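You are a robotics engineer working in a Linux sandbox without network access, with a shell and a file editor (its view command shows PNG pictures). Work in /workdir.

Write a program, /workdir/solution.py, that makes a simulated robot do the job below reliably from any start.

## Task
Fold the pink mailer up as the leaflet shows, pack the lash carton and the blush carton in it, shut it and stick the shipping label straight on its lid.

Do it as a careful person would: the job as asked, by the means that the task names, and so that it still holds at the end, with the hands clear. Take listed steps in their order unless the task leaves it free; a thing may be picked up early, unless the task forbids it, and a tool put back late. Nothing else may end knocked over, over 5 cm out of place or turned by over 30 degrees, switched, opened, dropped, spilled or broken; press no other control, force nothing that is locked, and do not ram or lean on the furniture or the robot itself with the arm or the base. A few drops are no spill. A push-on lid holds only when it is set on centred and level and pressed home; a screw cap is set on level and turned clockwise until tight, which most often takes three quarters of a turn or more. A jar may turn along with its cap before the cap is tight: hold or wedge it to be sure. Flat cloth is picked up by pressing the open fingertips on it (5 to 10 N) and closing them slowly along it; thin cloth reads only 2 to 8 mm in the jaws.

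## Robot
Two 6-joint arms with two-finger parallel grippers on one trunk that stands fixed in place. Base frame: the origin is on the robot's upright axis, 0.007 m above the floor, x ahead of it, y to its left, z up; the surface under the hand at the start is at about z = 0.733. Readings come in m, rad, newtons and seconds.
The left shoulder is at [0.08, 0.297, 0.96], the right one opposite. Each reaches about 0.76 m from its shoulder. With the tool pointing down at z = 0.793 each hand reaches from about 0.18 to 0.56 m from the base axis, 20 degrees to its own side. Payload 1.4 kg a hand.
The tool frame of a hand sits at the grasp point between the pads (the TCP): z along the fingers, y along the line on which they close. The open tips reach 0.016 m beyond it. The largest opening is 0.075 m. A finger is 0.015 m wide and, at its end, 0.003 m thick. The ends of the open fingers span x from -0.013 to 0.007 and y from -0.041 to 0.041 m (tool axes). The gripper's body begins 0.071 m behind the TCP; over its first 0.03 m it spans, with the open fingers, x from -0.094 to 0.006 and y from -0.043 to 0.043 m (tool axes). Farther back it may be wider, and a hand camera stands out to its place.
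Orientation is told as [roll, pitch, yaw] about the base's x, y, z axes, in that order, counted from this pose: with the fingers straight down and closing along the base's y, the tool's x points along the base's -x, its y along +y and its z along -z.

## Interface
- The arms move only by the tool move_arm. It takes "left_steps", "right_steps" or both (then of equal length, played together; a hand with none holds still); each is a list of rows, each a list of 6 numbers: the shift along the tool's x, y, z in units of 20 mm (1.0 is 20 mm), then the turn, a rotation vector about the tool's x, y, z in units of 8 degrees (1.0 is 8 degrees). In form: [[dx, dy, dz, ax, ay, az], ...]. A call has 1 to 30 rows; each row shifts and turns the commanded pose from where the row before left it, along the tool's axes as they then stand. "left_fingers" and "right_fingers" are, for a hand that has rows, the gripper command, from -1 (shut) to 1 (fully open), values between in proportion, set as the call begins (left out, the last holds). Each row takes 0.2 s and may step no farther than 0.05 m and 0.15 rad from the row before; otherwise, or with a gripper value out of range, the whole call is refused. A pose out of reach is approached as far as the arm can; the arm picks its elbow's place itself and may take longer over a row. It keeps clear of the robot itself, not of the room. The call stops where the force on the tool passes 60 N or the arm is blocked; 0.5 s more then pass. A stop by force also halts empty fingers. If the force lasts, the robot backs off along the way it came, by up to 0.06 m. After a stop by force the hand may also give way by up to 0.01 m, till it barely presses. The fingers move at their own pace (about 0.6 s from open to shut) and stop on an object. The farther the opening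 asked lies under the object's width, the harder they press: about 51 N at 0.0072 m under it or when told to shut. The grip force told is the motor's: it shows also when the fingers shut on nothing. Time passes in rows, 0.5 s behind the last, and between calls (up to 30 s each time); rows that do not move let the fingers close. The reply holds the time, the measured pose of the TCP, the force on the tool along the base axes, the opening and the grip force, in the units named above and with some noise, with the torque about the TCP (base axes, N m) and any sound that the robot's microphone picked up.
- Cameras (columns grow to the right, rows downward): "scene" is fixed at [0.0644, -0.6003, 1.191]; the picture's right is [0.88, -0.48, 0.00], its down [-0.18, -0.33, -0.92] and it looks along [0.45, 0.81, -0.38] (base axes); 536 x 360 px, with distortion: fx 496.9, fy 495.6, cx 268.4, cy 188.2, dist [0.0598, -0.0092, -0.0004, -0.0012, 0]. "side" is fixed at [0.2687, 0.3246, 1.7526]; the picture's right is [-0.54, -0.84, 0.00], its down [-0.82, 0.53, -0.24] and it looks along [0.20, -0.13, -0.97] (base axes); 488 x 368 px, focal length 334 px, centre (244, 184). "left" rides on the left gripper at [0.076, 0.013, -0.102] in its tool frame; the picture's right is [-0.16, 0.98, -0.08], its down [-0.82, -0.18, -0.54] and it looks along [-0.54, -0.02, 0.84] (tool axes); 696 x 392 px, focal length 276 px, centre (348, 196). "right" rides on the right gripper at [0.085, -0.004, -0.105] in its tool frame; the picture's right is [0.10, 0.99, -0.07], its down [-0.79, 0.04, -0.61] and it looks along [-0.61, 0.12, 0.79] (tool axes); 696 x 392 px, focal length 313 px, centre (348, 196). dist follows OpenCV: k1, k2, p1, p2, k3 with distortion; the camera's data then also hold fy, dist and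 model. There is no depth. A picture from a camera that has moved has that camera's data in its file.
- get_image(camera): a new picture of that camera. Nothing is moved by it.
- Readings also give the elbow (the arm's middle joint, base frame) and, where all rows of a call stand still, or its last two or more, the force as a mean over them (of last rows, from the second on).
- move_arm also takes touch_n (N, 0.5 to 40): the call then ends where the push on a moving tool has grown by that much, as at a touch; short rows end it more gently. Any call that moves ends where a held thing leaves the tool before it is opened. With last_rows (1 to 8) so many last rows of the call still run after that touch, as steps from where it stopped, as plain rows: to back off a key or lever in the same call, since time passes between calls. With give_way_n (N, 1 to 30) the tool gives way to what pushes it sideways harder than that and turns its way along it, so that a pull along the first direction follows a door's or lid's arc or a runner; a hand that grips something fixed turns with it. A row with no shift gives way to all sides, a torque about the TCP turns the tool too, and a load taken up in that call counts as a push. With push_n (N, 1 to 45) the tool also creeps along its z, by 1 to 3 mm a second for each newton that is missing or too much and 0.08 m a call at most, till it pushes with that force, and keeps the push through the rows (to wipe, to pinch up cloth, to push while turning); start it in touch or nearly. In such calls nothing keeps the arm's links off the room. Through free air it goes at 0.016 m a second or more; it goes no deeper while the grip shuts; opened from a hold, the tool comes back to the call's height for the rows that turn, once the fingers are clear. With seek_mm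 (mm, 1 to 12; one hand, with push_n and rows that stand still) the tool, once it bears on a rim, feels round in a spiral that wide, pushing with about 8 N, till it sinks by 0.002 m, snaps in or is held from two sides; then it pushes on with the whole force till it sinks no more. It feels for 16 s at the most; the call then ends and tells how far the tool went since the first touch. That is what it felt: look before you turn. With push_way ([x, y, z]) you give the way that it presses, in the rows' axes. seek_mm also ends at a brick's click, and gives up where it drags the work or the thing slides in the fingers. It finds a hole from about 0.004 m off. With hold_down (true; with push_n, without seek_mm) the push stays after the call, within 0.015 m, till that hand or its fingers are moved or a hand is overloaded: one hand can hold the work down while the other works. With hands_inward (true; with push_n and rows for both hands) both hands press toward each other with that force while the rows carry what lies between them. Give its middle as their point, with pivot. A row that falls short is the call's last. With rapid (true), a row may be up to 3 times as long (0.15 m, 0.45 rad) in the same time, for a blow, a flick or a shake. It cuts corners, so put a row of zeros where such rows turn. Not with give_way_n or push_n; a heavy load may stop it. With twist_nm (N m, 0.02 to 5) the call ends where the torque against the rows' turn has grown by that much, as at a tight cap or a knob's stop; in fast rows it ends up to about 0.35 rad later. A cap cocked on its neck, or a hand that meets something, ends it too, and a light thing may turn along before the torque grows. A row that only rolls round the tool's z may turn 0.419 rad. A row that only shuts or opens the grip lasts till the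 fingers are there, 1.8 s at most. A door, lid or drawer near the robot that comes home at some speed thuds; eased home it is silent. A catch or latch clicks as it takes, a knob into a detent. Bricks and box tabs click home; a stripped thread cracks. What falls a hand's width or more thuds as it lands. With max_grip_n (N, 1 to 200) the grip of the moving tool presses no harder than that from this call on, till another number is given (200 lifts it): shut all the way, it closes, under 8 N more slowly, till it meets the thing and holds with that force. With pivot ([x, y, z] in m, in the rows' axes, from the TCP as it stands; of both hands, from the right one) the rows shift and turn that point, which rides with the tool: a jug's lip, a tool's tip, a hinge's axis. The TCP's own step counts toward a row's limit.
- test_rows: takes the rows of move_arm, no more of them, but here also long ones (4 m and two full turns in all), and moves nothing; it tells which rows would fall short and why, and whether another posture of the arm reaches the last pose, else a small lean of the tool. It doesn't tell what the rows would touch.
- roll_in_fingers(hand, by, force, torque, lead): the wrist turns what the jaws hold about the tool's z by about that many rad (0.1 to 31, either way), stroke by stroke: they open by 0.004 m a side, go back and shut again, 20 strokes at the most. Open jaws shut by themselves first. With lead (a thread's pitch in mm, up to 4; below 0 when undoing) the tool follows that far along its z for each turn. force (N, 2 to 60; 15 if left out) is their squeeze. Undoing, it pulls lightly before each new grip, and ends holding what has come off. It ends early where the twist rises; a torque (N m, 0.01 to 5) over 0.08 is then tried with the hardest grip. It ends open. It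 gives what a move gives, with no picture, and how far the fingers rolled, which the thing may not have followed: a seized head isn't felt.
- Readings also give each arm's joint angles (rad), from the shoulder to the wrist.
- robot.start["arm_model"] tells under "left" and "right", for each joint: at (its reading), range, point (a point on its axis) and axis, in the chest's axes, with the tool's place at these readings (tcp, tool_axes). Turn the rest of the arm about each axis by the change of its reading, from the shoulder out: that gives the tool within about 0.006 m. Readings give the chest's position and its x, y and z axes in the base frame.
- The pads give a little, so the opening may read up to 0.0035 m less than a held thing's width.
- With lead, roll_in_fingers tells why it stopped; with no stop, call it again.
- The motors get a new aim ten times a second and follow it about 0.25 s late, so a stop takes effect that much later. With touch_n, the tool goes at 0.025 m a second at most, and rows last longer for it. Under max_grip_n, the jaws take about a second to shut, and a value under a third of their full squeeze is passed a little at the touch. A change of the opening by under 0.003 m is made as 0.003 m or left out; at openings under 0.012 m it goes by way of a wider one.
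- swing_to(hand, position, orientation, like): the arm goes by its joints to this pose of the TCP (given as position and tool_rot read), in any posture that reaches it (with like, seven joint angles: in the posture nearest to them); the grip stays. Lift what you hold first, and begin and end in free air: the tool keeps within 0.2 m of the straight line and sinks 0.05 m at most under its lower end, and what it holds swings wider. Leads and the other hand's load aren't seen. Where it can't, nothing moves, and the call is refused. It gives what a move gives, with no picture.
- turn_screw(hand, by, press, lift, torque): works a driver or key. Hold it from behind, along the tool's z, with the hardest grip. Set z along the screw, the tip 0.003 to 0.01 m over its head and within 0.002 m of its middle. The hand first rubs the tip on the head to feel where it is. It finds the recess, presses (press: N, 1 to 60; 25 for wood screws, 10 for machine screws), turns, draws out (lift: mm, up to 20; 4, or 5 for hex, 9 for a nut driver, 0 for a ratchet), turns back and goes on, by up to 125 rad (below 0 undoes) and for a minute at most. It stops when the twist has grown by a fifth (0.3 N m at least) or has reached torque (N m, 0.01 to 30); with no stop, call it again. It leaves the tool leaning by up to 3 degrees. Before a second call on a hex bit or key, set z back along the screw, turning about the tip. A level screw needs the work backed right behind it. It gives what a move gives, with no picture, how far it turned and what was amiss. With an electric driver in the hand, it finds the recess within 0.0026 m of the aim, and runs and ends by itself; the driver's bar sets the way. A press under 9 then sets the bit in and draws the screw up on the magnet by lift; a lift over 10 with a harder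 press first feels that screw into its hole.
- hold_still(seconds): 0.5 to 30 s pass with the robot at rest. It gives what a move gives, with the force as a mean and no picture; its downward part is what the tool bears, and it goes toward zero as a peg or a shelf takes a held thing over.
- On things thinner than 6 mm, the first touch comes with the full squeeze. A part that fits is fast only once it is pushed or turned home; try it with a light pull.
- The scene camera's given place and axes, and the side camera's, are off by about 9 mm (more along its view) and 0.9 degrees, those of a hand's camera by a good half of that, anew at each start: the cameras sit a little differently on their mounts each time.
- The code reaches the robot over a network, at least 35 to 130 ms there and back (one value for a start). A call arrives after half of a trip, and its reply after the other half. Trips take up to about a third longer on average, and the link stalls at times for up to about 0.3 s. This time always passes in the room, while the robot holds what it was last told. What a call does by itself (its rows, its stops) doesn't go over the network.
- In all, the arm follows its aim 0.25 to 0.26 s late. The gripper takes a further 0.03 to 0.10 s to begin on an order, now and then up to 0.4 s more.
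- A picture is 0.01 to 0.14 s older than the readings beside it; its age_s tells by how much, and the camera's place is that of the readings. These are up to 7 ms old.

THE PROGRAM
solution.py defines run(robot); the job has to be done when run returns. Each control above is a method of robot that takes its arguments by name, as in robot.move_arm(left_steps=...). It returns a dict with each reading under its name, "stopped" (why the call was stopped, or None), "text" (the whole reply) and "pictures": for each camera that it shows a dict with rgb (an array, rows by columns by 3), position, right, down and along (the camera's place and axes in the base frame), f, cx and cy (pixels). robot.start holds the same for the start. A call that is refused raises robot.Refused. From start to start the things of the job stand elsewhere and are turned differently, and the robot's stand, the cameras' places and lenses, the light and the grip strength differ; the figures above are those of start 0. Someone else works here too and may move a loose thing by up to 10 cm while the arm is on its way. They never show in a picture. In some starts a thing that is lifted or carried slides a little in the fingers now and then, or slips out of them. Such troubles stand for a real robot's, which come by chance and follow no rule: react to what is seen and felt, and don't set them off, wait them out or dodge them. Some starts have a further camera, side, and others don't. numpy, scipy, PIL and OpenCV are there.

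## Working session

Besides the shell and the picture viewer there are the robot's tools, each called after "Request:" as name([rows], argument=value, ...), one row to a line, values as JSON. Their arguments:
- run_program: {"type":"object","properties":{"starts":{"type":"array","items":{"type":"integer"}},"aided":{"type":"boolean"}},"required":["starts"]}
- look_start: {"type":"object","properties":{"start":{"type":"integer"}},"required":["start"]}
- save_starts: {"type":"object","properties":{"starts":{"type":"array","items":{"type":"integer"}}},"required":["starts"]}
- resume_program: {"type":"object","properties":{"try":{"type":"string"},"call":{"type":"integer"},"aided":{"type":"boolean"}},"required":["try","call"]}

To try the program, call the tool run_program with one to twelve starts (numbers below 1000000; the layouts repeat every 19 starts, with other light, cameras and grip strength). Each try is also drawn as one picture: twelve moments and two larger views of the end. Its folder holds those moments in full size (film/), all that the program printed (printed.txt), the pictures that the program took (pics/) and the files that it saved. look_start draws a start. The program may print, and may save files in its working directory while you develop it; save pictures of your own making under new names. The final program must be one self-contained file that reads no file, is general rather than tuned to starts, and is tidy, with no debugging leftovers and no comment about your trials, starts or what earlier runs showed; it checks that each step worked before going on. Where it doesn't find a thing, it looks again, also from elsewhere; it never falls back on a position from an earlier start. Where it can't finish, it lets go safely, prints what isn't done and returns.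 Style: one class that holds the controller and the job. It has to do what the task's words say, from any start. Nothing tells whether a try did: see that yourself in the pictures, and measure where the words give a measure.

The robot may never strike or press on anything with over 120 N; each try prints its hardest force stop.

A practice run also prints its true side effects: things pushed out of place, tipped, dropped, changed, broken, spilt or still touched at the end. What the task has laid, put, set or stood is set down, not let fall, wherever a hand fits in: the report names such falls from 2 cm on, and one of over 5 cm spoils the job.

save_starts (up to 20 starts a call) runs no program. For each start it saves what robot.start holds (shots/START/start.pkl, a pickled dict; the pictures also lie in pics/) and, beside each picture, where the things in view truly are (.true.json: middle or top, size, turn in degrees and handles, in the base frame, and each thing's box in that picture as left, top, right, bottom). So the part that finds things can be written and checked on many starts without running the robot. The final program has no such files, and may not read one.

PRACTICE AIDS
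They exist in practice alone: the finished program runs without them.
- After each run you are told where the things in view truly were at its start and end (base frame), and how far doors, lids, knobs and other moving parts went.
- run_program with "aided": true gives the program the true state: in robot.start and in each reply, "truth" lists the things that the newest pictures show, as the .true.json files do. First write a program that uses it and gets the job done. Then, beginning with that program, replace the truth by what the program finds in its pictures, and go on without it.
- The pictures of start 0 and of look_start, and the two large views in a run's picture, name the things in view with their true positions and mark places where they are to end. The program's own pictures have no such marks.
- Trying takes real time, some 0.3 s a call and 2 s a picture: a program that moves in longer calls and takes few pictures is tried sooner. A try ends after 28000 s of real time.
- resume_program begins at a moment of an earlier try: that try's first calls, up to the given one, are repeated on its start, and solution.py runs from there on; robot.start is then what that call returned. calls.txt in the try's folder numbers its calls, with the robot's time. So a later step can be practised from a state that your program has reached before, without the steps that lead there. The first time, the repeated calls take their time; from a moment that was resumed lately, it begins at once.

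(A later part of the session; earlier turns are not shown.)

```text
truly, parts that move: pink mailer right wall top turns from 90 (shut) to 0 (open) degrees: 0 at the start, 0 to 97.9 on the way, 87.1 at the end; pink mailer right inner wall turns from 90 (shut) to 0 (open) degrees: 0 at the start, -0.4 to 110.2 on the way, 92.2 at the end; pink mailer right outer wall turns from 90 (shut) to 0 (open) degrees: -0 at the start, -1.4 to 90.4 on the way, 89.6 at the end; pink mailer right back ear turns from 90 (shut) to 0 (open) degrees: 0 at the start, -44.9 to 166.4 on the way, 89.5 at the end; pink mailer right front ear turns from 90 (shut) to 0 (open) degrees: -0 at the start, -1.1 to 168.5 on the way, 89.5 at the end; pink mailer right lid wing turns from 90 (shut) to 0 (open) degrees: 0 at the start, 0 to 172 on the way, 98.1 at the end; pink mailer back wall turns from 90 (shut) to 0 (open) degrees: -0 at the start, -0 to 162.5 on the way, 90.9 at the end; pink mailer left front ear turns from 90 (shut) to 0 (open) degrees: -0 at the start, -0 to 158 on the way, 89.5 at the end

start 316: the program ran to its end; ended at 754 s after 536 calls; force stops 0; side effects: none; picture: runs/110_start316/film.png
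truly, at the start (base frame, m): pink mailer middle [0.431, -0.052, 0.739], turned -104.0 degrees; lash carton middle [0.59, 0.329, 0.746], turned -130.0 degrees; pink mailer inside top [0.435, -0.053, 0.741], turned -104.0 degrees; blush carton middle [0.572, 0.235, 0.747], turned -6.0 degrees; shipping label middle [0.515, -0.459, 0.813], turned -136.0 degrees; pink mailer right front ear middle [0.318, -0.147, 0.739], turned to -0.0 degrees (shut 90.0, open 0.0); pink mailer front wall middle [0.346, -0.031, 0.739], turned to 0.0 degrees (shut 90.0, open 0.0); pink mailer right outer wall middle [0.4, -0.178, 0.739], turned to -0.0 degrees (shut 90.0, open 0.0); pink mailer right wall top middle [0.391, -0.212, 0.739], turned to 0.0 degrees (shut 90.0, open 0.0); pink mailer right inner wall middle [0.383, -0.245, 0.739], turned to 0.0 degrees (shut 90.0, open 0.0); pink mailer right back ear middle [0.486, -0.19, 0.739], turned to 0.0 degrees (shut 90.0, open 0.0); pink mailer left front ear middle [0.377, 0.085, 0.739], turned to -0.0 degrees (shut 90.0, open 0.0); pink mailer back wall middle [0.517, -0.074, 0.739], turned to -0.0 degrees (shut 90.0, open 0.0); pink mailer left outer wall middle [0.463, 0.074, 0.739], turned to -0.0 degrees (shut 90.0, open 0.0); pink mailer left wall top middle [0.472, 0.108, 0.739], turned to 0.0 degrees (shut 90.0, open 0.0); pink mailer left back ear middle [0.545, 0.043, 0.739], turned to 0.0 degrees (shut 90.0, open 0.0)
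truly, at the end (base frame, m): shipping label middle [0.432, 0.036, 0.802], turned -88.0 degrees; pink mailer left wall top middle [0.431, 0.128, 0.802], turned to 86.4 degrees (shut 90.0, open 0.0); pink mailer left outer wall middle [0.431, 0.132, 0.771], turned to 89.6 degrees (shut 90.0, open 0.0); pink mailer right wall top middle [0.437, -0.062, 0.802], turned to 85.9 degrees (shut 90.0, open 0.0); pink mailer right outer wall middle [0.437, -0.065, 0.771], turned to 89.6 degrees (shut 90.0, open 0.0); pink mailer right inner wall middle [0.436, -0.058, 0.772], turned to 93.5 degrees (shut 90.0, open 0.0); pink mailer lid middle [0.434, 0.033, 0.8], turned to 91.3 degrees (shut 90.0, open 0.0); pink mailer tuck flap middle [0.38, 0.032, 0.769], turned to 88.3 degrees (shut 90.0, open 0.0); pink mailer front wall middle [0.377, 0.032, 0.77], turned to 89.3 degrees (shut 90.0, open 0.0); pink mailer back wall middle [0.49, 0.035, 0.771], turned to 91.1 degrees (shut 90.0, open 0.0); label feeder middle [0.544, -0.488, 0.775], turned -136.0 degrees
truly, parts that move: pink mailer right front ear turns from 90 (shut) to 0 (open) degrees: -0 at the start, -1.2 to 171.3 on the way, 89.5 at the end; pink mailer front wall turns from 90 (shut) to 0 (open) degrees: 0 at the start, 0 to 118.6 on the way, 89.3 at the end; pink mailer right outer wall turns from 90 (shut) to 0 (open) degrees: -0 at the start, -1.5 to 90.4 on the way, 89.6 at the end; pink mailer right wall top turns from 90 (shut) to 0 (open) degrees: 0 at the start, 0 to 96.5 on the way, 85.9 at the end; pink mailer right inner wall turns from 90 (shut) to 0 (open) degrees: 0 at the start, 0 to 107.7 on the way, 93.5 at the end; pink mailer right back ear turns from 90 (shut) to 0 (open) degrees: 0 at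 the start, -44.9 to 168.9 on the way, 89.5 at the end; pink mailer left front ear turns from 90 (shut) to 0 (open) degrees: -0 at the start, -0 to 157.5 on the way, 89.5 at the end; pink mailer back wall turns from 90 (shut) to 0 (open) degrees: -0 at the start, -0 to 162.5 on the way, 91.1 at the end

start 317: the program ran to its end; ended at 806 s after 523 calls; force stops 0; side effects: none; picture: runs/110_start317/film.png
truly, at the start (base frame, m): pink mailer middle [0.391, 0.144, 0.737], turned -127.0 degrees; lash carton middle [0.451, 0.528, 0.744], turned 107.0 degrees; pink mailer inside top [0.395, 0.142, 0.739], turned -127.0 degrees; blush carton middle [0.397, 0.434, 0.745], turned -50.0 degrees; shipping label middle [0.56, -0.177, 0.811], turned -73.0 degrees; pink mailer right inner wall middle [0.27, -0.014, 0.737], turned to 0.0 degrees (shut 90.0, open 0.0); pink mailer right wall top middle [0.291, 0.013, 0.737], turned to 0.0 degrees (shut 90.0, open 0.0); pink mailer right outer wall middle [0.312, 0.041, 0.737], turned to -0.0 degrees (shut 90.0, open 0.0); pink mailer right back ear middle [0.387, -0.004, 0.737], turned to 0.0 degrees (shut 90.0, open 0.0); pink mailer right front ear middle [0.25, 0.101, 0.737], turned to -0.0 degrees (shut 90.0, open 0.0); pink mailer left front ear middle [0.395, 0.292, 0.737], turned to -0.0 degrees (shut 90.0, open 0.0); pink mailer front wall middle [0.322, 0.197, 0.737], turned to 0.0 degrees (shut 90.0, open 0.0); pink mailer right lid wing middle [0.463, -0.05, 0.737], turned to 0.0 degrees (shut 90.0, open 0.0); pink mailer back wall middle [0.461, 0.091, 0.737], turned to -0.0 degrees (shut 90.0, open 0.0); pink mailer left outer wall middle [0.47, 0.247, 0.737], turned to -0.0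 degrees (shut 90.0, open 0.0); pink mailer left wall top middle [0.492, 0.275, 0.737], turned to 0.0 degrees (shut 90.0, open 0.0)
truly, at the end (base frame, m): pink mailer middle [0.438, 0.096, 0.737], turned -89.0 degrees; shipping label middle [0.435, 0.095, 0.8], turned -89.0 degrees; pink mailer left wall top middle [0.436, 0.191, 0.801], turned to 86.8 degrees (shut 90.0, open 0.0); pink mailer right wall top middle [0.439, 0.001, 0.801], turned to 86.3 degrees (shut 90.0, open 0.0); pink mailer left inner wall middle [0.436, 0.188, 0.77], turned to 92.5 degrees (shut 90.0, open 0.0); pink mailer right outer wall middle [0.439, -0.002, 0.769], turned to 89.6 degrees (shut 90.0, open 0.0); pink mailer right inner wall middle [0.439, 0.005, 0.77], turned to 93.0 degrees (shut 90.0, open 0.0); pink mailer lid middle [0.438, 0.096, 0.798], turned to 91.4 degrees (shut 90.0, open 0.0); pink mailer tuck flap middle [0.384, 0.095, 0.768], turned to 88.2 degrees (shut 90.0, open 0.0); pink mailer front wall middle [0.381, 0.095, 0.769], turned to 89.4 degrees (shut 90.0, open 0.0); pink mailer back wall middle [0.493, 0.097, 0.769], turned to 91.0 degrees (shut 90.0, open 0.0); label feeder middle [0.599, -0.166, 0.773], turned -73.0 degrees; mailer leaflet middle [0.792, 0.203, 0.869], turned -81.0 degrees
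truly, parts that move: pink mailer right inner wall turns from 90 (shut) to 0 (open) degrees: 0 at the start, 0 to 105.7 on the way, 93 at the end; pink mailer right wall top turns from 90 (shut) to 0 (open) degrees: 0 at the start, 0 to 97.8 on the way, 86.3 at the end; pink mailer right outer wall turns from 90 (shut) to 0 (open) degrees: -0 at the start, -3.6 to 90.4 on the way, 89.6 at the end; pink mailer right back ear turns from 90 (shut) to 0 (open) degrees: 0 at the start, -76.1 to 170.3 on the way, 89.5 at the end; pink mailer right front ear turns from 90 (shut) to 0 (open) degrees: -0 at the start, -0.5 to 166 on the way, 89.5 at the end; pink mailer left front ear turns from 90 (shut) to 0 (open) degrees: -0 at the start, -0 to 159.5 on the way, 89.5 at the end; pink mailer front wall turns from 90 (shut) to 0 (open) degrees: 0 at the start, 0 to 122.9 on the way, 89.4 at the end; pink mailer right lid wing turns from 90 (shut) to 0 (open) degrees: 0 at the start, 0 to 172 on the way, 98.1 at the end

start 318: the program ran to its end; ended at 667 s after 438 calls; force stops 0; side effects: none; picture: runs/110_start318/film.png
truly, at the start (base frame, m): pink mailer middle [0.401, 0.072, 0.741], turned -78.0 degrees; lash carton middle [0.481, 0.359, 0.748], turned -154.0 degrees; pink mailer inside top [0.405, 0.073, 0.742], turned -78.0 degrees; blush carton middle [0.652, 0.398, 0.748], turned 136.0 degrees; shipping label middle [0.524, -0.24, 0.815], turned -49.0 degrees; pink mailer right front ear middle [0.343, -0.064, 0.741], turned to -0.0 degrees (shut 90.0, open 0.0); pink mailer right outer wall middle [0.429, -0.055, 0.741], turned to -0.0 degrees (shut 90.0, open 0.0); pink mailer right wall top middle [0.437, -0.089, 0.741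], turned to 0.0 degrees (shut 90.0, open 0.0); pink mailer front wall middle [0.316, 0.053, 0.741], turned to 0.0 degrees (shut 90.0, open 0.0); pink mailer right inner wall middle [0.444, -0.122, 0.741], turned to 0.0 degrees (shut 90.0, open 0.0); pink mailer left wall top middle [0.366, 0.233, 0.741], turned to 0.0 degrees (shut 90.0, open 0.0); pink mailer left inner wall middle [0.358, 0.267, 0.741], turned to 0.0 degrees (shut 90.0, open 0.0); pink mailer left outer wall middle [0.373, 0.199, 0.741], turned to -0.0 degrees (shut 90.0, open 0.0); pink mailer left front ear middle [0.291, 0.171, 0.741], turned to -0.0 degrees (shut 90.0, open 0.0); pink mailer right back ear middle [0.512, -0.026, 0.741], turned to 0.0 degrees (shut 90.0, open 0.0); pink mailer left back ear middle [0.46, 0.208, 0.741], turned to 0.0 degrees (shut 90.0, open 0.0)
truly, at the end (base frame, m): pink mailer middle [0.403, 0.046, 0.741], turned -80.0 degrees; lash carton middle [0.424, 0.462, 0.748], turned -153.0 degrees; pink mailer inside top [0.407, 0.047, 0.742], turned -80.0 degrees; blush carton middle [0.652, 0.398, 0.748], turned 136.0 degrees; shipping label middle [0.524, -0.24, 0.815], turned -49.0 degrees; pink mailer left lid wing middle [0.475, 0.17, 0.848], turned to 6.9 degrees (shut 90.0, open 0.0); pink mailer right wall top middle [0.42, -0.048, 0.804], turned to 89.3 degrees (shut 90.0, open 0.0); pink mailer right outer wall middle [0.42, -0.051, 0.773], turned to 89.6 degrees (shut 90.0, open 0.0); pink mailer right lid wing middle [0.515, -0.046, 0.846], turned to -0.0 degrees (shut 90.0, open 0.0); pink mailer right inner wall middle [0.419, -0.044, 0.773], turned to 90.1 degrees (shut 90.0, open 0.0); pink mailer left back ear middle [0.458, 0.17, 0.771],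 turned to -44.1 degrees (shut 90.0, open 0.0); pink mailer left inner wall middle [0.369, 0.242, 0.741], turned to -0.3 degrees (shut 90.0, open 0.0); pink mailer right back ear middle [0.451, -0.042, 0.772], turned to 89.5 degrees (shut 90.0, open 0.0); pink mailer left wall top middle [0.375, 0.209, 0.742], turned to -0.7 degrees (shut 90.0, open 0.0); pink mailer left outer wall middle [0.381, 0.174, 0.741], turned to 0.5 degrees (shut 90.0, open 0.0); pink mailer left front ear middle [0.355, 0.138, 0.771], turned to 82.0 degrees (shut 90.0, open 0.0)
truly, parts that move: pink mailer right front ear turns from 90 (shut) to 0 (open) degrees: -0 at the start, -1.1 to 169.1 on the way, 89.5 at the end; pink mailer right outer wall turns from 90 (shut) to 0 (open) degrees: -0 at the start, -0.7 to 90.4 on the way, 89.6 at the end; pink mailer right wall top turns from 90 (shut) to 0 (open) degrees: 0 at the start, 0 to 92.1 on the way, 89.3 at the end; pink mailer front wall turns from 90 (shut) to 0 (open) degrees: 0 at the start, 0 to 119.7 on the way, 90.6 at the end; pink mailer right inner wall turns from 90 (shut) to 0 (open) degrees: 0 at the start, 0 to 110.6 on the way, 90.1 at the end; pink mailer left wall top turns from 90 (shut) to 0 (open) degrees: 0 at the start, -0.7 to 6.6 on the way, -0.7 at the end; pink mailer left inner wall turns from 90 (shut) to 0 (open) degrees: 0 at the start, -0.3 to 3.7 on the way, -0.3 at the end; pink mailer left outer wall turns from 90 (shut) to 0 (open) degrees: -0 at the start, -13.2 to 0.9 on the way, 0.5 at the end
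Trouble while folding the left side: an ear sprang back too far.
Trouble while folding the left side: an ear sprang back too far.
Trouble while folding the left side: an ear sprang back too far.
Trouble while folding the left side: an ear sprang back too far.

start 319: the program ran to its end; ended at 830 s after 603 calls; force stops 0; side effects: none; picture: runs/110_start319/film.png
truly, at the start (base frame, m): pink mailer middle [0.354, 0.031, 0.743], turned -89.0 degrees; lash carton middle [0.266, 0.363, 0.75], turned 163.0 degrees; pink mailer inside top [0.358, 0.031, 0.745], turned -89.0 degrees; blush carton middle [0.383, 0.398, 0.751], turned -34.0 degrees; shipping label middle [0.498, -0.21, 0.817], turned -74.0 degrees; pink mailer left inner wall middle [0.35, 0.23, 0.743], turned to 0.0 degrees (shut 90.0, open 0.0); pink mailer left wall top middle [0.35, 0.196, 0.743], turned to 0.0 degrees (shut 90.0, open 0.0); pink mailer left outer wall middle [0.351, 0.161, 0.743], turned to -0.0 degrees (shut 90.0, open 0.0); pink mailer left front ear middle [0.265, 0.149, 0.743], turned to -0.0 degrees (shut 90.0, open 0.0); pink mailer right inner wall middle [0.359, -0.168, 0.743], turned to 0.0 degrees (shut 90.0, open 0.0); pink mailer left back ear middle [0.438, 0.153, 0.743], turned to 0.0 degrees (shut 90.0, open 0.0); pink mailer right wall top middle [0.358, -0.134, 0.743], turned to 0.0 degrees (shut 90.0, open 0.0); label feeder middle [0.537, -0.198, 0.779], turned -74.0 degrees; pink mailer front wall middle [0.267, 0.029, 0.743], turned to 0.0 degrees (shut 90.0, open 0.0); pink mailer right outer wall middle [0.357, -0.099, 0.743], turned to -0.0 degrees (shut 90.0, open 0.0); pink mailer right front ear middle [0.27, -0.091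, 0.743], turned to -0.0 degrees (shut 90.0, open 0.0)
truly, at the end (base frame, m): shipping label middle [0.439, 0.088, 0.806], turned -89.0 degrees; pink mailer left wall top middle [0.436, 0.185, 0.806], turned to 87.1 degrees (shut 90.0, open 0.0); pink mailer left outer wall middle [0.436, 0.188, 0.775], turned to 89.6 degrees (shut 90.0, open 0.0); pink mailer left inner wall middle [0.436, 0.181, 0.776], turned to 92.3 degrees (shut 90.0, open 0.0); pink mailer right wall top middle [0.437, -0.006, 0.806], turned to 86.4 degrees (shut 90.0, open 0.0); pink mailer right outer wall middle [0.437, -0.009, 0.775], turned to 89.6 degrees (shut 90.0, open 0.0); pink mailer right inner wall middle [0.437, -0.002, 0.776], turned to 92.9 degrees (shut 90.0, open 0.0); pink mailer right lid wing middle [0.438, 0.005, 0.781], turned to 96.4 degrees (shut 90.0, open 0.0); label feeder middle [0.537, -0.198, 0.779], turned -74.0 degrees; pink mailer lid middle [0.437, 0.089, 0.804], turned to 91.4 degrees (shut 90.0, open 0.0); pink mailer tuck flap middle [0.383, 0.089, 0.773], turned to 88.2 degrees (shut 90.0, open 0.0); pink mailer front wall middle [0.38, 0.089, 0.774], turned to 89.3 degrees (shut 90.0, open 0.0); pink mailer back wall middle [0.493, 0.09, 0.775], turned to 91.0 degrees (shut 90.0, open 0.0); mailer leaflet middle [0.785, 0.137, 0.874], turned -83.0 degrees; wax strip box middle [0.781, 0.522, 0.813], turned -91.0 degrees
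truly, parts that move: pink mailer left inner wall turns from 90 (shut) to 0 (open) degrees: 0 at the start, 0 to 109.6 on the way, 92.3 at the end; pink mailer left wall top turns from 90 (shut) to 0 (open) degrees: 0 at the start, 0 to 98.1 on the way, 87.1 at the end; pink mailer left outer wall turns from 90 (shut) to 0 (open) degrees: -0 at the start, -12.6 to 90.4 on the way, 89.6 at the end; pink mailer left front ear turns from 90 (shut) to 0 (open) degrees: -0 at the start, -0 to 154.2 on the way, 89.5 at the end; pink mailer right inner wall turns from 90 (shut) to 0 (open) degrees: 0 at the start, 0 to 109.2 on the way, 92.9 at the end; pink mailer left back ear turns from 90 (shut) to 0 (open) degrees: 0 at the start, -78.8 to 172 on the way, 89.5 at the end; pink mailer right wall top turns from 90 (shut) to 0 (open) degrees: 0 at the start, 0 to 97.9 on the way, 86.4 at the end; pink mailer front wall turns from 90 (shut) to 0 (open) degrees: 0 at the start, 0 to 121.6 on the way, 89.3 at the end

start 320: the program ran to its end; ended at 753 s after 551 calls; force stops 0; side effects: none; picture: runs/110_start320/film.png
truly, at the start (base frame, m): pink mailer middle [0.403, 0.027, 0.748], turned -72.0 degrees; lash carton middle [0.348, 0.333, 0.755], turned 87.0 degrees; pink mailer inside top [0.407, 0.028, 0.749], turned -72.0 degrees; blush carton middle [0.651, 0.378, 0.755], turned -75.0 degrees; shipping label middle [0.575, -0.238, 0.821], turned -74.0 degrees; pink mailer left front ear middle [0.283, 0.113, 0.748], turned to -0.0 degrees (shut 90.0, open 0.0); pink mailer left inner wall middle [0.34, 0.216, 0.748], turned to 0.0 degrees (shut 90.0, open 0.0); pink mailer left wall top middle [0.351, 0.183, 0.748], turned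 to 0.0 degrees (shut 90.0, open 0.0); pink mailer left outer wall middle [0.362, 0.15, 0.748], turned to -0.0 degrees (shut 90.0, open 0.0); pink mailer left back ear middle [0.447, 0.168, 0.748], turned to 0.0 degrees (shut 90.0, open 0.0); pink mailer front wall middle [0.32, -0.001, 0.748], turned to 0.0 degrees (shut 90.0, open 0.0); pink mailer back wall middle [0.487, 0.055, 0.748], turned to -0.0 degrees (shut 90.0, open 0.0); pink mailer left lid wing middle [0.534, 0.187, 0.748], turned to 0.0 degrees (shut 90.0, open 0.0); pink mailer right inner wall middle [0.466, -0.162, 0.748], turned to 0.0 degrees (shut 90.0, open 0.0); pink mailer right front ear middle [0.359, -0.114, 0.748], turned to -0.0 degrees (shut 90.0, open 0.0); pink mailer right wall top middle [0.455, -0.13, 0.748], turned to 0.0 degrees (shut 90.0, open 0.0)
truly, at the end (base frame, m): pink mailer middle [0.433, 0.032, 0.748], turned -96.0 degrees; lash carton middle [0.434, 0.005, 0.758], turned -95.0 degrees; blush carton middle [0.439, 0.083, 0.758], turned 175.0 degrees; shipping label middle [0.575, -0.238, 0.821], turned -74.0 degrees; pink mailer left lid wing middle [0.439, 0.116, 0.824], turned to 98.5 degrees (shut 90.0, open 0.0); pink mailer left wall top middle [0.443, 0.127, 0.811], turned to 86.0 degrees (shut 90.0, open 0.0); pink mailer right wall top middle [0.423, -0.062, 0.811], turned to 86.2 degrees (shut 90.0, open 0.0); pink mailer right lid wing middle [0.421, -0.051, 0.823], turned to 97.1 degrees (shut 90.0, open 0.0); pink mailer left outer wall middle [0.443, 0.13, 0.78], turned to 89.6 degrees (shut 90.0, open 0.0); pink mailer right outer wall middle [0.422, -0.066, 0.78], turned to 89.6 degrees (shut 90.0, open 0.0); pink mailer left inner wall middle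 [0.443, 0.123, 0.78], turned to 93.4 degrees (shut 90.0, open 0.0); pink mailer right inner wall middle [0.423, -0.059, 0.78], turned to 93.1 degrees (shut 90.0, open 0.0); pink mailer tuck flap middle [0.371, 0.039, 0.868], turned to 46.0 degrees (shut 90.0, open 0.0); pink mailer lid middle [0.443, 0.031, 0.842], turned to 54.1 degrees (shut 90.0, open 0.0); pink mailer front wall middle [0.377, 0.038, 0.779], turned to 90.7 degrees (shut 90.0, open 0.0); label feeder middle [0.614, -0.227, 0.784], turned -74.0 degrees
truly, parts that move: pink mailer left front ear turns from 90 (shut) to 0 (open) degrees: -0 at the start, -0 to 157.2 on the way, 89.5 at the end; pink mailer left inner wall turns from 90 (shut) to 0 (open) degrees: 0 at the start, -0.1 to 107.3 on the way, 93.4 at the end; pink mailer left wall top turns from 90 (shut) to 0 (open) degrees: 0 at the start, -0.1 to 98.9 on the way, 86 at the end; pink mailer left outer wall turns from 90 (shut) to 0 (open) degrees: -0 at the start, -7 to 90.4 on the way, 89.6 at the end; pink mailer left back ear turns from 90 (shut) to 0 (open) degrees: 0 at the start, -78.6 to 172 on the way, 89.5 at the end; pink mailer front wall turns from 90 (shut) to 0 (open) degrees: 0 at the start, 0 to 124.7 on the way, 90.7 at the end; pink mailer back wall turns from 90 (shut) to 0 (open) degrees: -0 at the start, -0 to 162.4 on the way, 91 at the end; pink mailer left lid wing turns from 90 (shut) to 0 (open) degrees: 0 at the start, 0 to 172 on the way, 98.5 at the end
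Trouble while shutting the lid: the lid is not home.
Trouble while shutting the lid: the lid is not home.
Trouble while shutting the lid: the lid is not home.
Trouble while shutting the lid: the lid is not home.

start 321: the program ran to its end; ended at 789 s after 547 calls; force stops 0; side effects: order box right dust is still touched; order box left dust is still touched; picture: runs/110_start321/film.png
truly, at the start (base frame, m): pink mailer middle [0.446, 0.031, 0.745], turned -128.0 degrees; lash carton middle [0.711, 0.212, 0.752], turned 154.0 degrees; pink mailer inside top [0.449, 0.029, 0.746], turned -128.0 degrees; blush carton middle [0.557, 0.375, 0.752], turned -151.0 degrees; shipping label middle [0.576, -0.304, 0.818], turned -112.0 degrees; pink mailer right inner wall middle [0.323, -0.126, 0.745], turned to 0.0 degrees (shut 90.0, open 0.0); pink mailer right wall top middle [0.344, -0.099, 0.745], turned to 0.0 degrees (shut 90.0, open 0.0); pink mailer right outer wall middle [0.366, -0.071, 0.745], turned to -0.0 degrees (shut 90.0, open 0.0); pink mailer right front ear middle [0.304, -0.01, 0.745], turned to -0.0 degrees (shut 90.0, open 0.0); pink mailer right back ear middle [0.44, -0.117, 0.745], turned to 0.0 degrees (shut 90.0, open 0.0); pink mailer left front ear middle [0.451, 0.179, 0.745], turned to -0.0 degrees (shut 90.0, open 0.0); pink mailer front wall middle [0.377, 0.085, 0.745], turned to 0.0 degrees (shut 90.0, open 0.0); pink mailer right lid wing middle [0.516, -0.163, 0.745], turned to 0.0 degrees (shut 90.0, open 0.0); pink mailer back wall middle [0.515, -0.023, 0.745], turned to -0.0 degrees (shut 90.0, open 0.0); pink mailer left outer wall middle [0.526, 0.134, 0.745], turned to -0.0 degrees (shut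 90.0, open 0.0); pink mailer left wall top middle [0.547, 0.161, 0.745], turned to 0.0 degrees (shut 90.0, open 0.0)
truly, at the end (base frame, m): shipping label middle [0.576, -0.304, 0.818], turned -112.0 degrees; pink mailer right outer wall middle [0.236, -0.064, 0.754], turned to 89.6 degrees (shut 90.0, open 0.0); pink mailer right lid wing middle [0.202, -0.035, 0.834], turned to 95.2 degrees (shut 90.0, open 0.0); pink mailer back wall middle [0.278, 0.04, 0.773], turned to 90.0 degrees (shut 90.0, open 0.0); pink mailer right wall top middle [0.215, -0.056, 0.776], turned to 87.0 degrees (shut 90.0, open 0.0); label feeder middle [0.613, -0.319, 0.781], turned -112.0 degrees; pink mailer lid middle [0.218, 0.051, 0.834], turned to 3.1 degrees (shut 90.0, open 0.0); pink mailer left outer wall middle [0.236, 0.13, 0.718], turned to 89.6 degrees (shut 90.0, open 0.0); pink mailer tuck flap middle [0.152, 0.059, 0.875], turned to 39.4 degrees (shut 90.0, open 0.0); pink mailer front wall middle [0.194, 0.026, 0.698], turned to 89.6 degrees (shut 90.0, open 0.0); mailer leaflet middle [0.86, -0.035, 0.876], turned -106.0 degrees
truly, parts that move: pink mailer right inner wall turns from 90 (shut) to 0 (open) degrees: 0 at the start, 0 to 106.4 on the way, 92.3 at the end; pink mailer right wall top turns from 90 (shut) to 0 (open) degrees: 0 at the start, 0 to 98.5 on the way, 87 at the end; pink mailer right outer wall turns from 90 (shut) to 0 (open) degrees: -0 at the start, -3.2 to 90.4 on the way, 89.6 at the end; pink mailer right front ear turns from 90 (shut) to 0 (open) degrees: -0 at the start, -0.3 to 168 on the way, 89.5 at the end; pink mailer right back ear turns from 90 (shut) to 0 (open) degrees: 0 at the start, -44.8 to 166 on the way, 89.5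 at the end; pink mailer left front ear turns from 90 (shut) to 0 (open) degrees: -0 at the start, -0 to 161.8 on the way, 89.5 at the end; pink mailer front wall turns from 90 (shut) to 0 (open) degrees: 0 at the start, 0 to 121.2 on the way, 89.6 at the end; pink mailer right lid wing turns from 90 (shut) to 0 (open) degrees: 0 at the start, 0 to 172 on the way, 95.2 at the end
Trouble while shutting the lid: the mailer was lost from sight.
Trouble while shutting the lid: the mailer was lost from sight.
Trouble while shutting the lid: the mailer was lost from sight.
Trouble while shutting the lid: the mailer was lost from sight.
```

```bash
cd /workdir; for s in 307 308 309 320 321 305 314; do echo "## $s"; awk '/state .* tuck/{f=1} f{print} /\] off/&&f{exit} /TROUBLE/&&f{exit}' runs/110_start$s/out.txt | W=140 ./y.sh; done
```

```text
## 307
== state 478 tuck
482 behind r[0 1 2] w51.9 box[-1 1 0] -1 llw=98 rlw=97
485 over l[0 0 0] w66.1 box[-1 1 0] -1 llw=98 rlw=97 tf=45
486 68 l[-4 4 -2] w66.1 box[-1 1 0] -1 llw=98 l=27 rlw=97 tf=52
487 88 l[-3 -1 -6] w66.3 box[-1 1 0] -1 llw=98 l=34 rlw=97 tf=57
488 bent l[-10 26 -20] w66.1 box[-1 0 0] -1 llw=98 l=27 rlw=97 tf=45
489 grip l[-8 9 -12] w43.9 box[-1 -1 10] -1 tilt11 llw=98 l=28 rlw=97 tf=44
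494 50 l[-7 43 33] w43.3 box[-1 -9 30] -1 tilt33 llw=98 l=27 rlw=97 tf=44
495 68 l[-8 50 60] w42.9 box[-1 -8 27] -1 tilt29 llw=98 l=53 rlw=97 tf=44
496 70 l[-5 70 44] w46.9 box[0 -9 28] -1 tilt31 llw=98 l=22 rlw=97 tf=44
497 72 l[-5 84 47] w69.1 box[0 -12 33] -1 tilt36 llw=98 l=21 rlw=97 tf=44
498 shut l[-8 112 69] w68.4 box[0 -4 20] -1 tilt21 llw=98 l=34 rlw=97 tf=44
499 held l[-7 112 68] w68.5 box[0 -5 20] -1 tilt21 llw=98 l=34 rlw=97 tf=44
500 off l[6 17 13] w69.9 box[0 -36 51] -1 tilt67 llw=98 l=19 rlw=97 tf=44
## 308
== state 478 tuck
482 behind r[-1 -1 0] w52.2 box[0 -1 0] -1 llw=101 rlw=98
486 over l[-1 0 -1] w66.2 box[0 -1 0] -1 llw=101 rlw=98 tf=44
487 68 l[-2 2 -1] w66.2 box[0 0 0] -1 llw=101 l=22 rlw=98 tf=59
488 88 l[-4 -5 -6] w66.2 box[-1 2 0] -2 llw=101 l=25 rlw=98 tf=77
489 bent l[-5 -4 -8] w66.2 box[-1 6 0] -5 llw=101 l=22 rlw=98 tf=115
490 grip l[-6 -12 -5] w44.8 box[-1 10 0] -8 llw=101 l=30 rlw=98 tf=100
495 50 l[-13 -18 -24] w43.7 box[-1 10 0] -8 llw=101 l=76 rlw=98 tf=68
496 68 l[-9 -7 -10] w44.8 box[2 14 1] -7 llw=102 l=80 rlw=98 tf=83
497 70 l[-7 -5 -8] w47.7 box[3 10 0] -7 llw=102 l=80 rlw=98 tf=58
498 72 l[-6 -1 -7] w69.6 box[4 7 0] -7 llw=101 l=80 rlw=98 tf=58
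499 shut l[3 9 16] w69.6 box[10 15 0] -6 llw=102 l=80 rlw=97 tf=58
500 held l[2 9 12] w69.6 box[9 14 0] -6 llw=112 l=83 rlw=88 tf=58
501 off l[-2 0 -5] w69.6 box[6 -2 0] -6 llw=101 l=51 rlw=89 tf=58
## 309
== state 524 tuck
528 behind r[1 0 0] w52.0 box[-2 -3 0] -2 llw=99 l=-5 rlw=101
530 over l[0 0 0] w66.1 box[-2 -3 0] -2 llw=99 l=-5 rlw=101 tf=44
531 68 l[-3 4 3] w66.1 box[-2 -3 0] -2 llw=99 l=11 rlw=101 tf=73
532 88 l[-5 -1 -3] w66.3 box[-2 -3 0] -2 llw=99 l=13 rlw=101 tf=92
533 bent l[-5 -7 -1] w66.5 box[-2 -3 0] -2 llw=99 l=14 rlw=101 tf=115
534 grip l[-5 -16 -2] w43.8 box[-2 -3 0] -2 llw=99 l=21 rlw=101 tf=112
539 50 l[-7 -16 -15] w44.2 box[-2 -3 0] -2 llw=99 l=66 rlw=101 tf=110
 ! 540 726.8 ['stopped in row 4 (left hand): the held thing left the tool; the commanded pose is now the measured one']
541 68 l[-3 -4 1] w43.0 box[0 4 0] -1 llw=99 l=76 rlw=101 tf=115
542 70 l[-3 3 -7] w48.1 box[0 2 0] -1 llw=99 l=75 rlw=101 tf=100
543 72 l[-4 8 -8] w70.3 box[0 2 0] -1 llw=99 l=78 rlw=101 tf=99
544 shut l[-1 10 15] w70.1 box[0 2 0] -1 llw=99 l=79 rlw=101 tf=98
545 held l[-1 11 15] w70.2 box[0 2 0] -1 llw=100 l=80 rlw=101 tf=97
546 off l[-1 5 -4] w70.2 box[0 2 0] -1 llw=101 l=80 rlw=101 tf=97
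## 320
== state 477 tuck
481 behind r[0 0 0] w52.4 box[-2 -2 0] -1 llw=99 l=-3 rlw=97
483 over l[0 0 1] w65.7 box[-2 -2 0] -1 llw=99 l=-3 rlw=97 tf=44
484 68 l[-1 2 -1] w65.7 box[-2 -2 0] -1 llw=99 l=23 rlw=97 tf=56
485 88 l[-2 -6 -4] w65.9 box[-2 1 0] -1 llw=99 l=28 rlw=97 tf=72
486 bent l[-5 -16 -6] w66.3 box[-3 5 0] -3 llw=99 l=29 rlw=97 tf=105
487 grip l[-7 -21 -6] w44.5 box[-3 8 0] -5 llw=99 l=36 rlw=97 tf=92
492 50 l[-12 -20 -25] w44.5 box[-5 9 0] -6 llw=99 l=78 rlw=97 tf=69
493 68 l[-8 -15 -14] w45.0 box[-4 12 0] -7 llw=98 l=84 rlw=97 tf=72
494 70 l[-9 -12 -13] w48.1 box[-5 9 0] -8 llw=98 l=85 rlw=97 tf=52
495 72 l[-9 -4 -10] w70.1 box[-5 9 0] -8 llw=98 l=84 rlw=97 tf=52
496 shut l[-6 -1 11] w69.7 box[-5 9 0] -8 llw=98 l=87 rlw=97 tf=36
497 held l[-6 -1 11] w69.9 box[-5 9 0] -8 llw=98 l=87 rlw=97 tf=35
498 off l[-2 -1 -4] w70.1 box[-3 5 0] -8 llw=98 l=57 rlw=97 tf=45
## 321
== state 472 tuck
476 behind r[-1 1 4] w51.5 box[-1 -3 0] -2 llw=98 l=-4 rlw=98
479 over l[0 0 0] w65.7 box[-1 -3 0] -2 llw=98 l=-4 rlw=98 tf=44
480 68 l[-7 5 1] w65.6 box[0 -27 0] -1 llw=98 l=13 rlw=98 tf=50
481 88 l[-4 10 4] w65.7 box[2 -21 0] -1 llw=98 l=18 rlw=98 tf=44
482 bent l[-11 20 -28] w65.7 box[-1 -31 0] 0 llw=98 l=8 rlw=98 tf=44
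483 grip l[-9 4 -18] w43.7 box[1 -47 0] 3 llw=98 l=6 rlw=98 tf=44
488 50 l[-22 -22 -34] w43.7 box[ 7 -154 1] 0 tilt7 llw=98 l=7 rlw=97 tf=44
489 68 l[-21 -21 -36] w43.7 box[-2 -198 -32] -1 tilt43 llw=99 l=3 rlw=96 tf=39
490 70 l[-15 -15 -19] w47.7 box[-2 -198 -32] -1 tilt43 llw=99 l=3 rlw=96 tf=39
491 72 l[-13 -9 -17] w69.7 box[-2 -198 -32] -1 tilt43 llw=99 l=3 rlw=96 tf=39
492 shut l[-28 -30 -34] w69.7 box[-2 -198 -32] -1 tilt43 llw=99 l=3 rlw=96 tf=39
493 held l[-29 -30 -34] w69.7 box[-2 -198 -32] -1 tilt43 llw=99 l=3 rlw=96 tf=39
494 off l[-2 1 -6] w69.7 box[-2 -198 -32] -1 tilt43 llw=99 l=3 rlw=96 tf=39
## 305
== state 510 tuck
514 behind r[0 -1 -1] w52.4 box[2 -4 0] -2 llw=98 l=-6 rlw=101
517 over l[0 0 0] w65.6 box[2 -4 0] -2 llw=98 l=-6 rlw=101 tf=46
518 68 l[-3 3 -1] w65.6 box[2 -4 0] -2 llw=98 l=10 rlw=101 tf=76
519 88 l[-4 -1 -4] w65.6 box[2 -4 0] -2 llw=98 l=14 rlw=101 tf=93
520 bent l[-5 -7 -3] w66.0 box[2 -4 0] -2 llw=98 l=14 rlw=101 tf=115
521 grip l[-5 -16 -3] w44.2 box[2 -4 0] -2 llw=98 l=21 rlw=101 tf=113
526 50 l[-6 -14 -16] w44.5 box[2 -2 0] -2 llw=98 l=67 rlw=101 tf=108
 ! 527 752.9 ['stopped in row 4 (left hand): the held thing left the tool; the commanded pose is now the measured one']
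528 68 l[1 -2 4] w43.5 box[6 5 0] -2 llw=98 l=75 rlw=101 tf=115
529 70 l[-2 4 -7] w47.9 box[5 1 0] -1 llw=98 l=76 rlw=101 tf=100
530 72 l[-3 6 -9] w70.0 box[4 2 0] -1 llw=98 l=80 rlw=101 tf=98
531 shut l[-2 4 3] w70.0 box[3 0 0] -1 llw=98 l=92 rlw=101 tf=88
532 held l[-2 4 3] w70.0 box[3 0 0] -1 llw=98 l=92 rlw=101 tf=88
533 off l[-2 1 -8] w70.0 box[4 1 0] -1 llw=98 l=92 rlw=101 tf=88
## 314
== state 462 tuck
466 behind r[0 0 1] w52.2 box[-2 -1 0] 0 llw=99 rlw=98
470 over l[-1 0 -1] w66.2 box[-2 -1 0] 0 llw=99 rlw=98 tf=45
471 68 l[-1 -2 0] w65.9 box[-2 -1 0] 0 llw=99 l=26 rlw=98 tf=58
472 88 l[-3 -7 -4] w66.2 box[-2 -1 0] 0 llw=99 l=27 rlw=98 tf=75
473 bent l[-3 -11 -4] w66.6 box[-3 1 0] -1 llw=99 l=24 rlw=98 tf=116
474 grip l[-3 -16 -2] w44.8 box[-3 1 0] -1 llw=99 l=26 rlw=98 tf=107
479 50 l[-5 -14 -17] w42.2 box[-3 2 0] -1 llw=99 l=70 rlw=98 tf=104
480 68 l[2 1 7] w44.4 box[-1 6 0] -1 llw=99 l=68 rlw=98 tf=116
481 70 l[-1 1 -4] w47.7 box[-1 3 0] -1 llw=99 l=76 rlw=98 tf=100
482 72 l[-3 5 -5] w69.9 box[-1 3 0] -1 llw=99 l=78 rlw=98 tf=99
483 shut l[-4 2 4] w69.9 box[-2 2 0] -1 llw=99 l=92 rlw=98 tf=88
484 held l[-4 2 4] w69.9 box[-2 2 0] -1 llw=99 l=92 rlw=98 tf=88
485 off l[-3 0 -4] w69.6 box[-2 2 0] -1 llw=99 l=92 rlw=98 tf=88
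```

```bash
cd /workdir && grep -n "mut\|muc\|muf\|'mu'\|crease\|'soft'\|'err'\|mass" rep.py | cut -c1-330; sed -n '/^if __name__/,$p' rep.py | cut -c1-260; sed -n '/def play/,/def reply/p' rep.py | cut -c1-260
```

```text
53:    def __init__(s,n=9,mu=.9,muf=.5,jf=1.2,mut=.32,muc=.45,crease=.65,seed=0,err=0.,x=None,y=None,yaw=None,**k):
70:                W+=f'<body pos="{v(p/1e3)}" gravcomp="1"><inertial pos="{v(S.LINKS[i]/2e3)}" mass="{[.2,1.4,1,.45,.4,.7][i]}" diaginertia=".001 .001 .001"/><joint name="{h}{i}" axis="{v(np.eye(3)[S.AXES[i]])}" armature="{[.03,.002][i>2]}" damping="{[5.5,5.5,5,.75,.75,.6][i]}" frictionloss="{jf*[.25,.4,.3,.04,.04,.04][i]}"/>'+
74:                W+=f'<body name="{h}f{q}" gravcomp="1"><inertial pos="0 0 -.03" mass=".07" diaginertia="3e-5 3e-5 3e-5"/><joint name="{h}f{q}" type="slide" axis="0 {q} 0" range="0 .0375" damping="300" armature="1" solreflimit="0.004 1"/>'+''.join(g(H+['tip','fing','fin','fin','fin','pad'][i],V,['arm','pad'][i==5]) for i,V in 
82:        <default class="card"><geom density="170" friction="{muc}"/></default><default class="arm"><geom mass="0" friction="{muf}" priority="2"/></default><default class="pad"><geom mass="0" friction="{mu} 0.03 0.01" condim="4" priority="3"/></default></default>
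83:        <asset>{"".join(meshes)}</asset><worldbody><geom name="table#" type="plane" size="2 2 1" pos="0 0 {z}" friction="{mut}" priority="1"/>{W}</worldbody><actuator>{act}</actuator>{eq}</mujoco>'''
86:        s.My=crease*np.array([{'front':190,'back':190,'lid':174,'tuck':170,'ear':58,'outer':114,'top':107,'inner':107,'wing':80}[k.split()[-1]] for k in s.names])*.00172
170:    if o.get('err'):
171:        for h in S.SIDE: j.errors[h][9:12]=rep.rng.normal(0,o['err'],3)
if __name__=='__main__':
    o={a.split('=')[0]:float(a.split('=')[1]) for a in sys.argv[1:] if '=' in a}; t=time.time()
    rep,j=trial(*[a for a in sys.argv[1:] if '=' not in a],**o); print('took %.0f s'%(time.time()-t))
    if rep.film: sheet(rep.film,'/workdir/v/rep.png')
    def play(s,t,to=None):
        m,d=s.m,s.d; n=int(round(t/.02)); a=dict(s.cmd); f=np.zeros(6)
        for k in range(n):
            for i,h in enumerate(S.SIDE):
                if to and h in to: s.cmd[h]=a[h]+(to[h]-a[h])*(k+1)/n
                d.ctrl[8*i:8*i+6]+=(s.cmd[h]-d.ctrl[8*i:8*i+6])*.2; d.ctrl[8*i+6:8*i+8]+=np.clip((s.grip[h] if s.grip[h]>.01 else -5)/2e3-d.ctrl[8*i+6],-.00125,.00125)
            q=d.qpos[s.q]; s.peak=np.maximum(s.peak,q); s.relax+=(q>s.peak-.1)*(q>1)*(1-s.relax)*.02/4
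            if q[1]>139.5*D and s.relax[1]>.8 and s.peak[1]<160*D: s.peak[1]=165*D; s.neg=s.neg+np.array([-.7*('back ear' in k) for k in s.names])
            s.neg=np.maximum(np.minimum(s.neg,(q+13*D)*.6),np.minimum(0,(q-16*D)*.6)); pk=np.maximum(s.peak,13*D-s.neg/.6); s.rest=(s.peak-13*D)*(.47+.09*s.relax)+s.neg; m.dof_frictionloss[m.jnt_dofadr[s.j]]=.13*s.My; m.dof_solimp[m.jnt_dofadr[s.j],:2]=.999; m
            for h in S.SIDE:
                a1,a2=s.names.index(h+' top'),s.names.index(h+' inner'); H=h[0].upper()
                if q[a1]+q[a2]>165*D and min(q[:2])>78*D and 5+max([0]+[v for k_,v in s.touch.items() if k_.startswith((H+'.fin',H+'.tip',H+'.sli')) and k_.endswith((h+' inner',h+' top'))])>13: s.relax[a1]=s.relax[a2]=9
            if all(s.relax[s.names.index(h+' top')]>2 for h in S.SIDE): s.relax[:2]=9
            lk=s.relax>2; m.qpos_spring[s.q[lk]]=90*D; m.jnt_stiffness[s.j[lk]]=3; s.relax[lk]=9; m.jnt_stiffness[s.j[:2][lk[:2]]]=10
            mujoco.mj_step(m,d,10)
            if k%5==4 or k==0:
                pads={}
                for i in range(d.ncon):
                    a1,b1=sorted(s.gn[x] for x in d.contact.geom[i])
                    if a1[1]=='.':
                        mujoco.mj_contactForce(m,d,i,f); key=a1+'>'+b1; h='left' if a1[0]=='L' else 'right'
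                        if a1[2:]=='pad' and b1 in S.PANELS and f[0]>1: pads.setdefault((h,b1),set()).add(max(d.contact.geom[i]))
                        if not(b1 in S.PANELS and d.eq_active[m.equality(f'{h}>{b1}').id]): s.touch[key]=max(s.touch.get(key,0),f[0])
                for h in S.SIDE:
                    for p in S.PANELS:
                        e=m.equality(f'{h}>{p}').id
                        if s.grip[h]>.01: d.eq_active[e]=0
                        elif len(pads.get((h,p),()))==2 and not d.eq_active[e] and d.actuator_force[8*(h=='right')+6]<-24 and d.qpos[s.qa[h]+6]<.0016:
                            G=S.invert(s.frame(h))@s.frame(p); m.eq_data[e,:10]=np.r_[0,0,0,G[:3,3]/1e3,np.roll(S.Rotation.from_matrix(G[:3,:3]).as_quat(),1)]; d.eq_active[e]=1
    def frame(s,name): b=s.d.body(name); return S.pose(b.xpos*1e3,b.xmat.reshape(3,3))
    def reply(s,text=''):
```

```bash
cd /workdir && sed -n '/^def trial/,/^def sheet/p' rep.py | cut -c1-300; for o in "muf=.5" "muf=.8 mu=.8" "muf=.35 mu=.5"; do echo "## $o"; ./m.sh runs/110_start308/state_478_tuck.pkl nokeep=1 $o | H="bw|fw|liw|low|lwt|riw|row|rwt|lbe|lfe|rbe|rfe|llw|rlw" W=170 ./y.sh | sed -n 3,14p; done
```

```text
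def trial(tag=None,**o):
    rep=Rep(**o); R=S.Rec(rep); j=S.MailerJob(R); R.job=j; R.rep=rep; R.opt=S.OPT=o
    if tag: b,d=pickle.load(open(f'/workdir/st/{tag}.pkl','rb')); rep.load(b); j.__dict__.update(d); R.upd(rep.reply())
    else: j.box=S.true_box(R.T); j.table=j.box[2,3]; j.gauge=np.eye(4); tag='cal'
    if o.get('err'):
        for h in S.SIDE: j.errors[h][9:12]=rep.rng.normal(0,o['err'],3)
    try: S.experiment(j,tag)
    except Exception: print(' <'.join(f'{f.name}:{f.lineno}' for f in traceback.extract_tb(sys.exc_info()[2])[:0:-1]),repr(sys.exc_info()[1]))
    return rep,j
if __name__=='__main__':
    o={a.split('=')[0]:float(a.split('=')[1]) for a in sys.argv[1:] if '=' in a}; t=time.time()
    rep,j=trial(*[a for a in sys.argv[1:] if '=' not in a],**o); print('took %.0f s'%(time.time()-t))
    if rep.film: sheet(rep.film,'/workdir/v/rep.png')
## muf=.5
## muf=.8 mu=.8
## muf=.35 mu=.5Traceback (most recent call last):
  File "/workdir/rep.py", line 177, in <module>
    rep,j=trial(*[a for a in sys.argv[1:] if '=' not in a],**o); print('took %.0f s'%(time.time()-t))
          ~~~~~^^^^^^^^^^^^^^^^^^^^^^^^^^^^^^^^^^^^^^^^^^^^^^^^
  File "/workdir/rep.py", line 168, in trial
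    if tag: b,d=pickle.load(open(f'/workdir/st/{tag}.pkl','rb')); rep.load(b); j.__dict__.update(d); R.upd(rep.reply())
                            ~~~~^^^^^^^^^^^^^^^^^^^^^^^^^^^^^^^
FileNotFoundError: [Errno 2] No such file or directory: '/workdir/st/runs/110_start308/state_478_tuck.pkl.pkl'
Traceback (most recent call last):
  File "/workdir/rep.py", line 177, in <module>
    rep,j=trial(*[a for a in sys.argv[1:] if '=' not in a],**o); print('took %.0f s'%(time.time()-t))
          ~~~~~^^^^^^^^^^^^^^^^^^^^^^^^^^^^^^^^^^^^^^^^^^^^^^^^
  File "/workdir/rep.py", line 168, in trial
    if tag: b,d=pickle.load(open(f'/workdir/st/{tag}.pkl','rb')); rep.load(b); j.__dict__.update(d); R.upd(rep.reply())
                            ~~~~^^^^^^^^^^^^^^^^^^^^^^^^^^^^^^^
FileNotFoundError: [Errno 2] No such file or directory: '/workdir/st/runs/110_start308/state_478_tuck.pkl.pkl'
Traceback (most recent call last):
  File "/workdir/rep.py", line 177, in <module>
    rep,j=trial(*[a for a in sys.argv[1:] if '=' not in a],**o); print('took %.0f s'%(time.time()-t))
          ~~~~~^^^^^^^^^^^^^^^^^^^^^^^^^^^^^^^^^^^^^^^^^^^^^^^^
  File "/workdir/rep.py", line 168, in trial
    if tag: b,d=pickle.load(open(f'/workdir/st/{tag}.pkl','rb')); rep.load(b); j.__dict__.update(d); R.upd(rep.reply())
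                            ~~~~^^^^^^^^^^^^^^^^^^^^^^^^^^^^^^^
FileNotFoundError: [Errno 2] No such file or directory: '/workdir/st/runs/110_start308/state_478_tuck.pkl.pkl'
```

```bash
cd /workdir && cat > t89.py <<'E'
import glob,cv2,numpy as np,pickle,sys
rows=[]
for run,n in (('110_start305',521),('110_start308',490),('110_start307',489)):
    L=pickle.load(open(f'runs/{run}/log.pkl','rb')); P={}
    for name,k,r,st in L:
        if name=='get_image' and n<r['n']<=n+4: P[k['camera']]=cv2.imdecode(r['pictures'][k['camera']]['rgb'],1)[...,::-1]
    rows.append(np.hstack([cv2.resize(P[c],(500,300)) for c in ('left','right','scene')]))
cv2.imwrite('v/a.png',np.vstack(rows))
E
python3 t89.py
```

```text
(no output)
```

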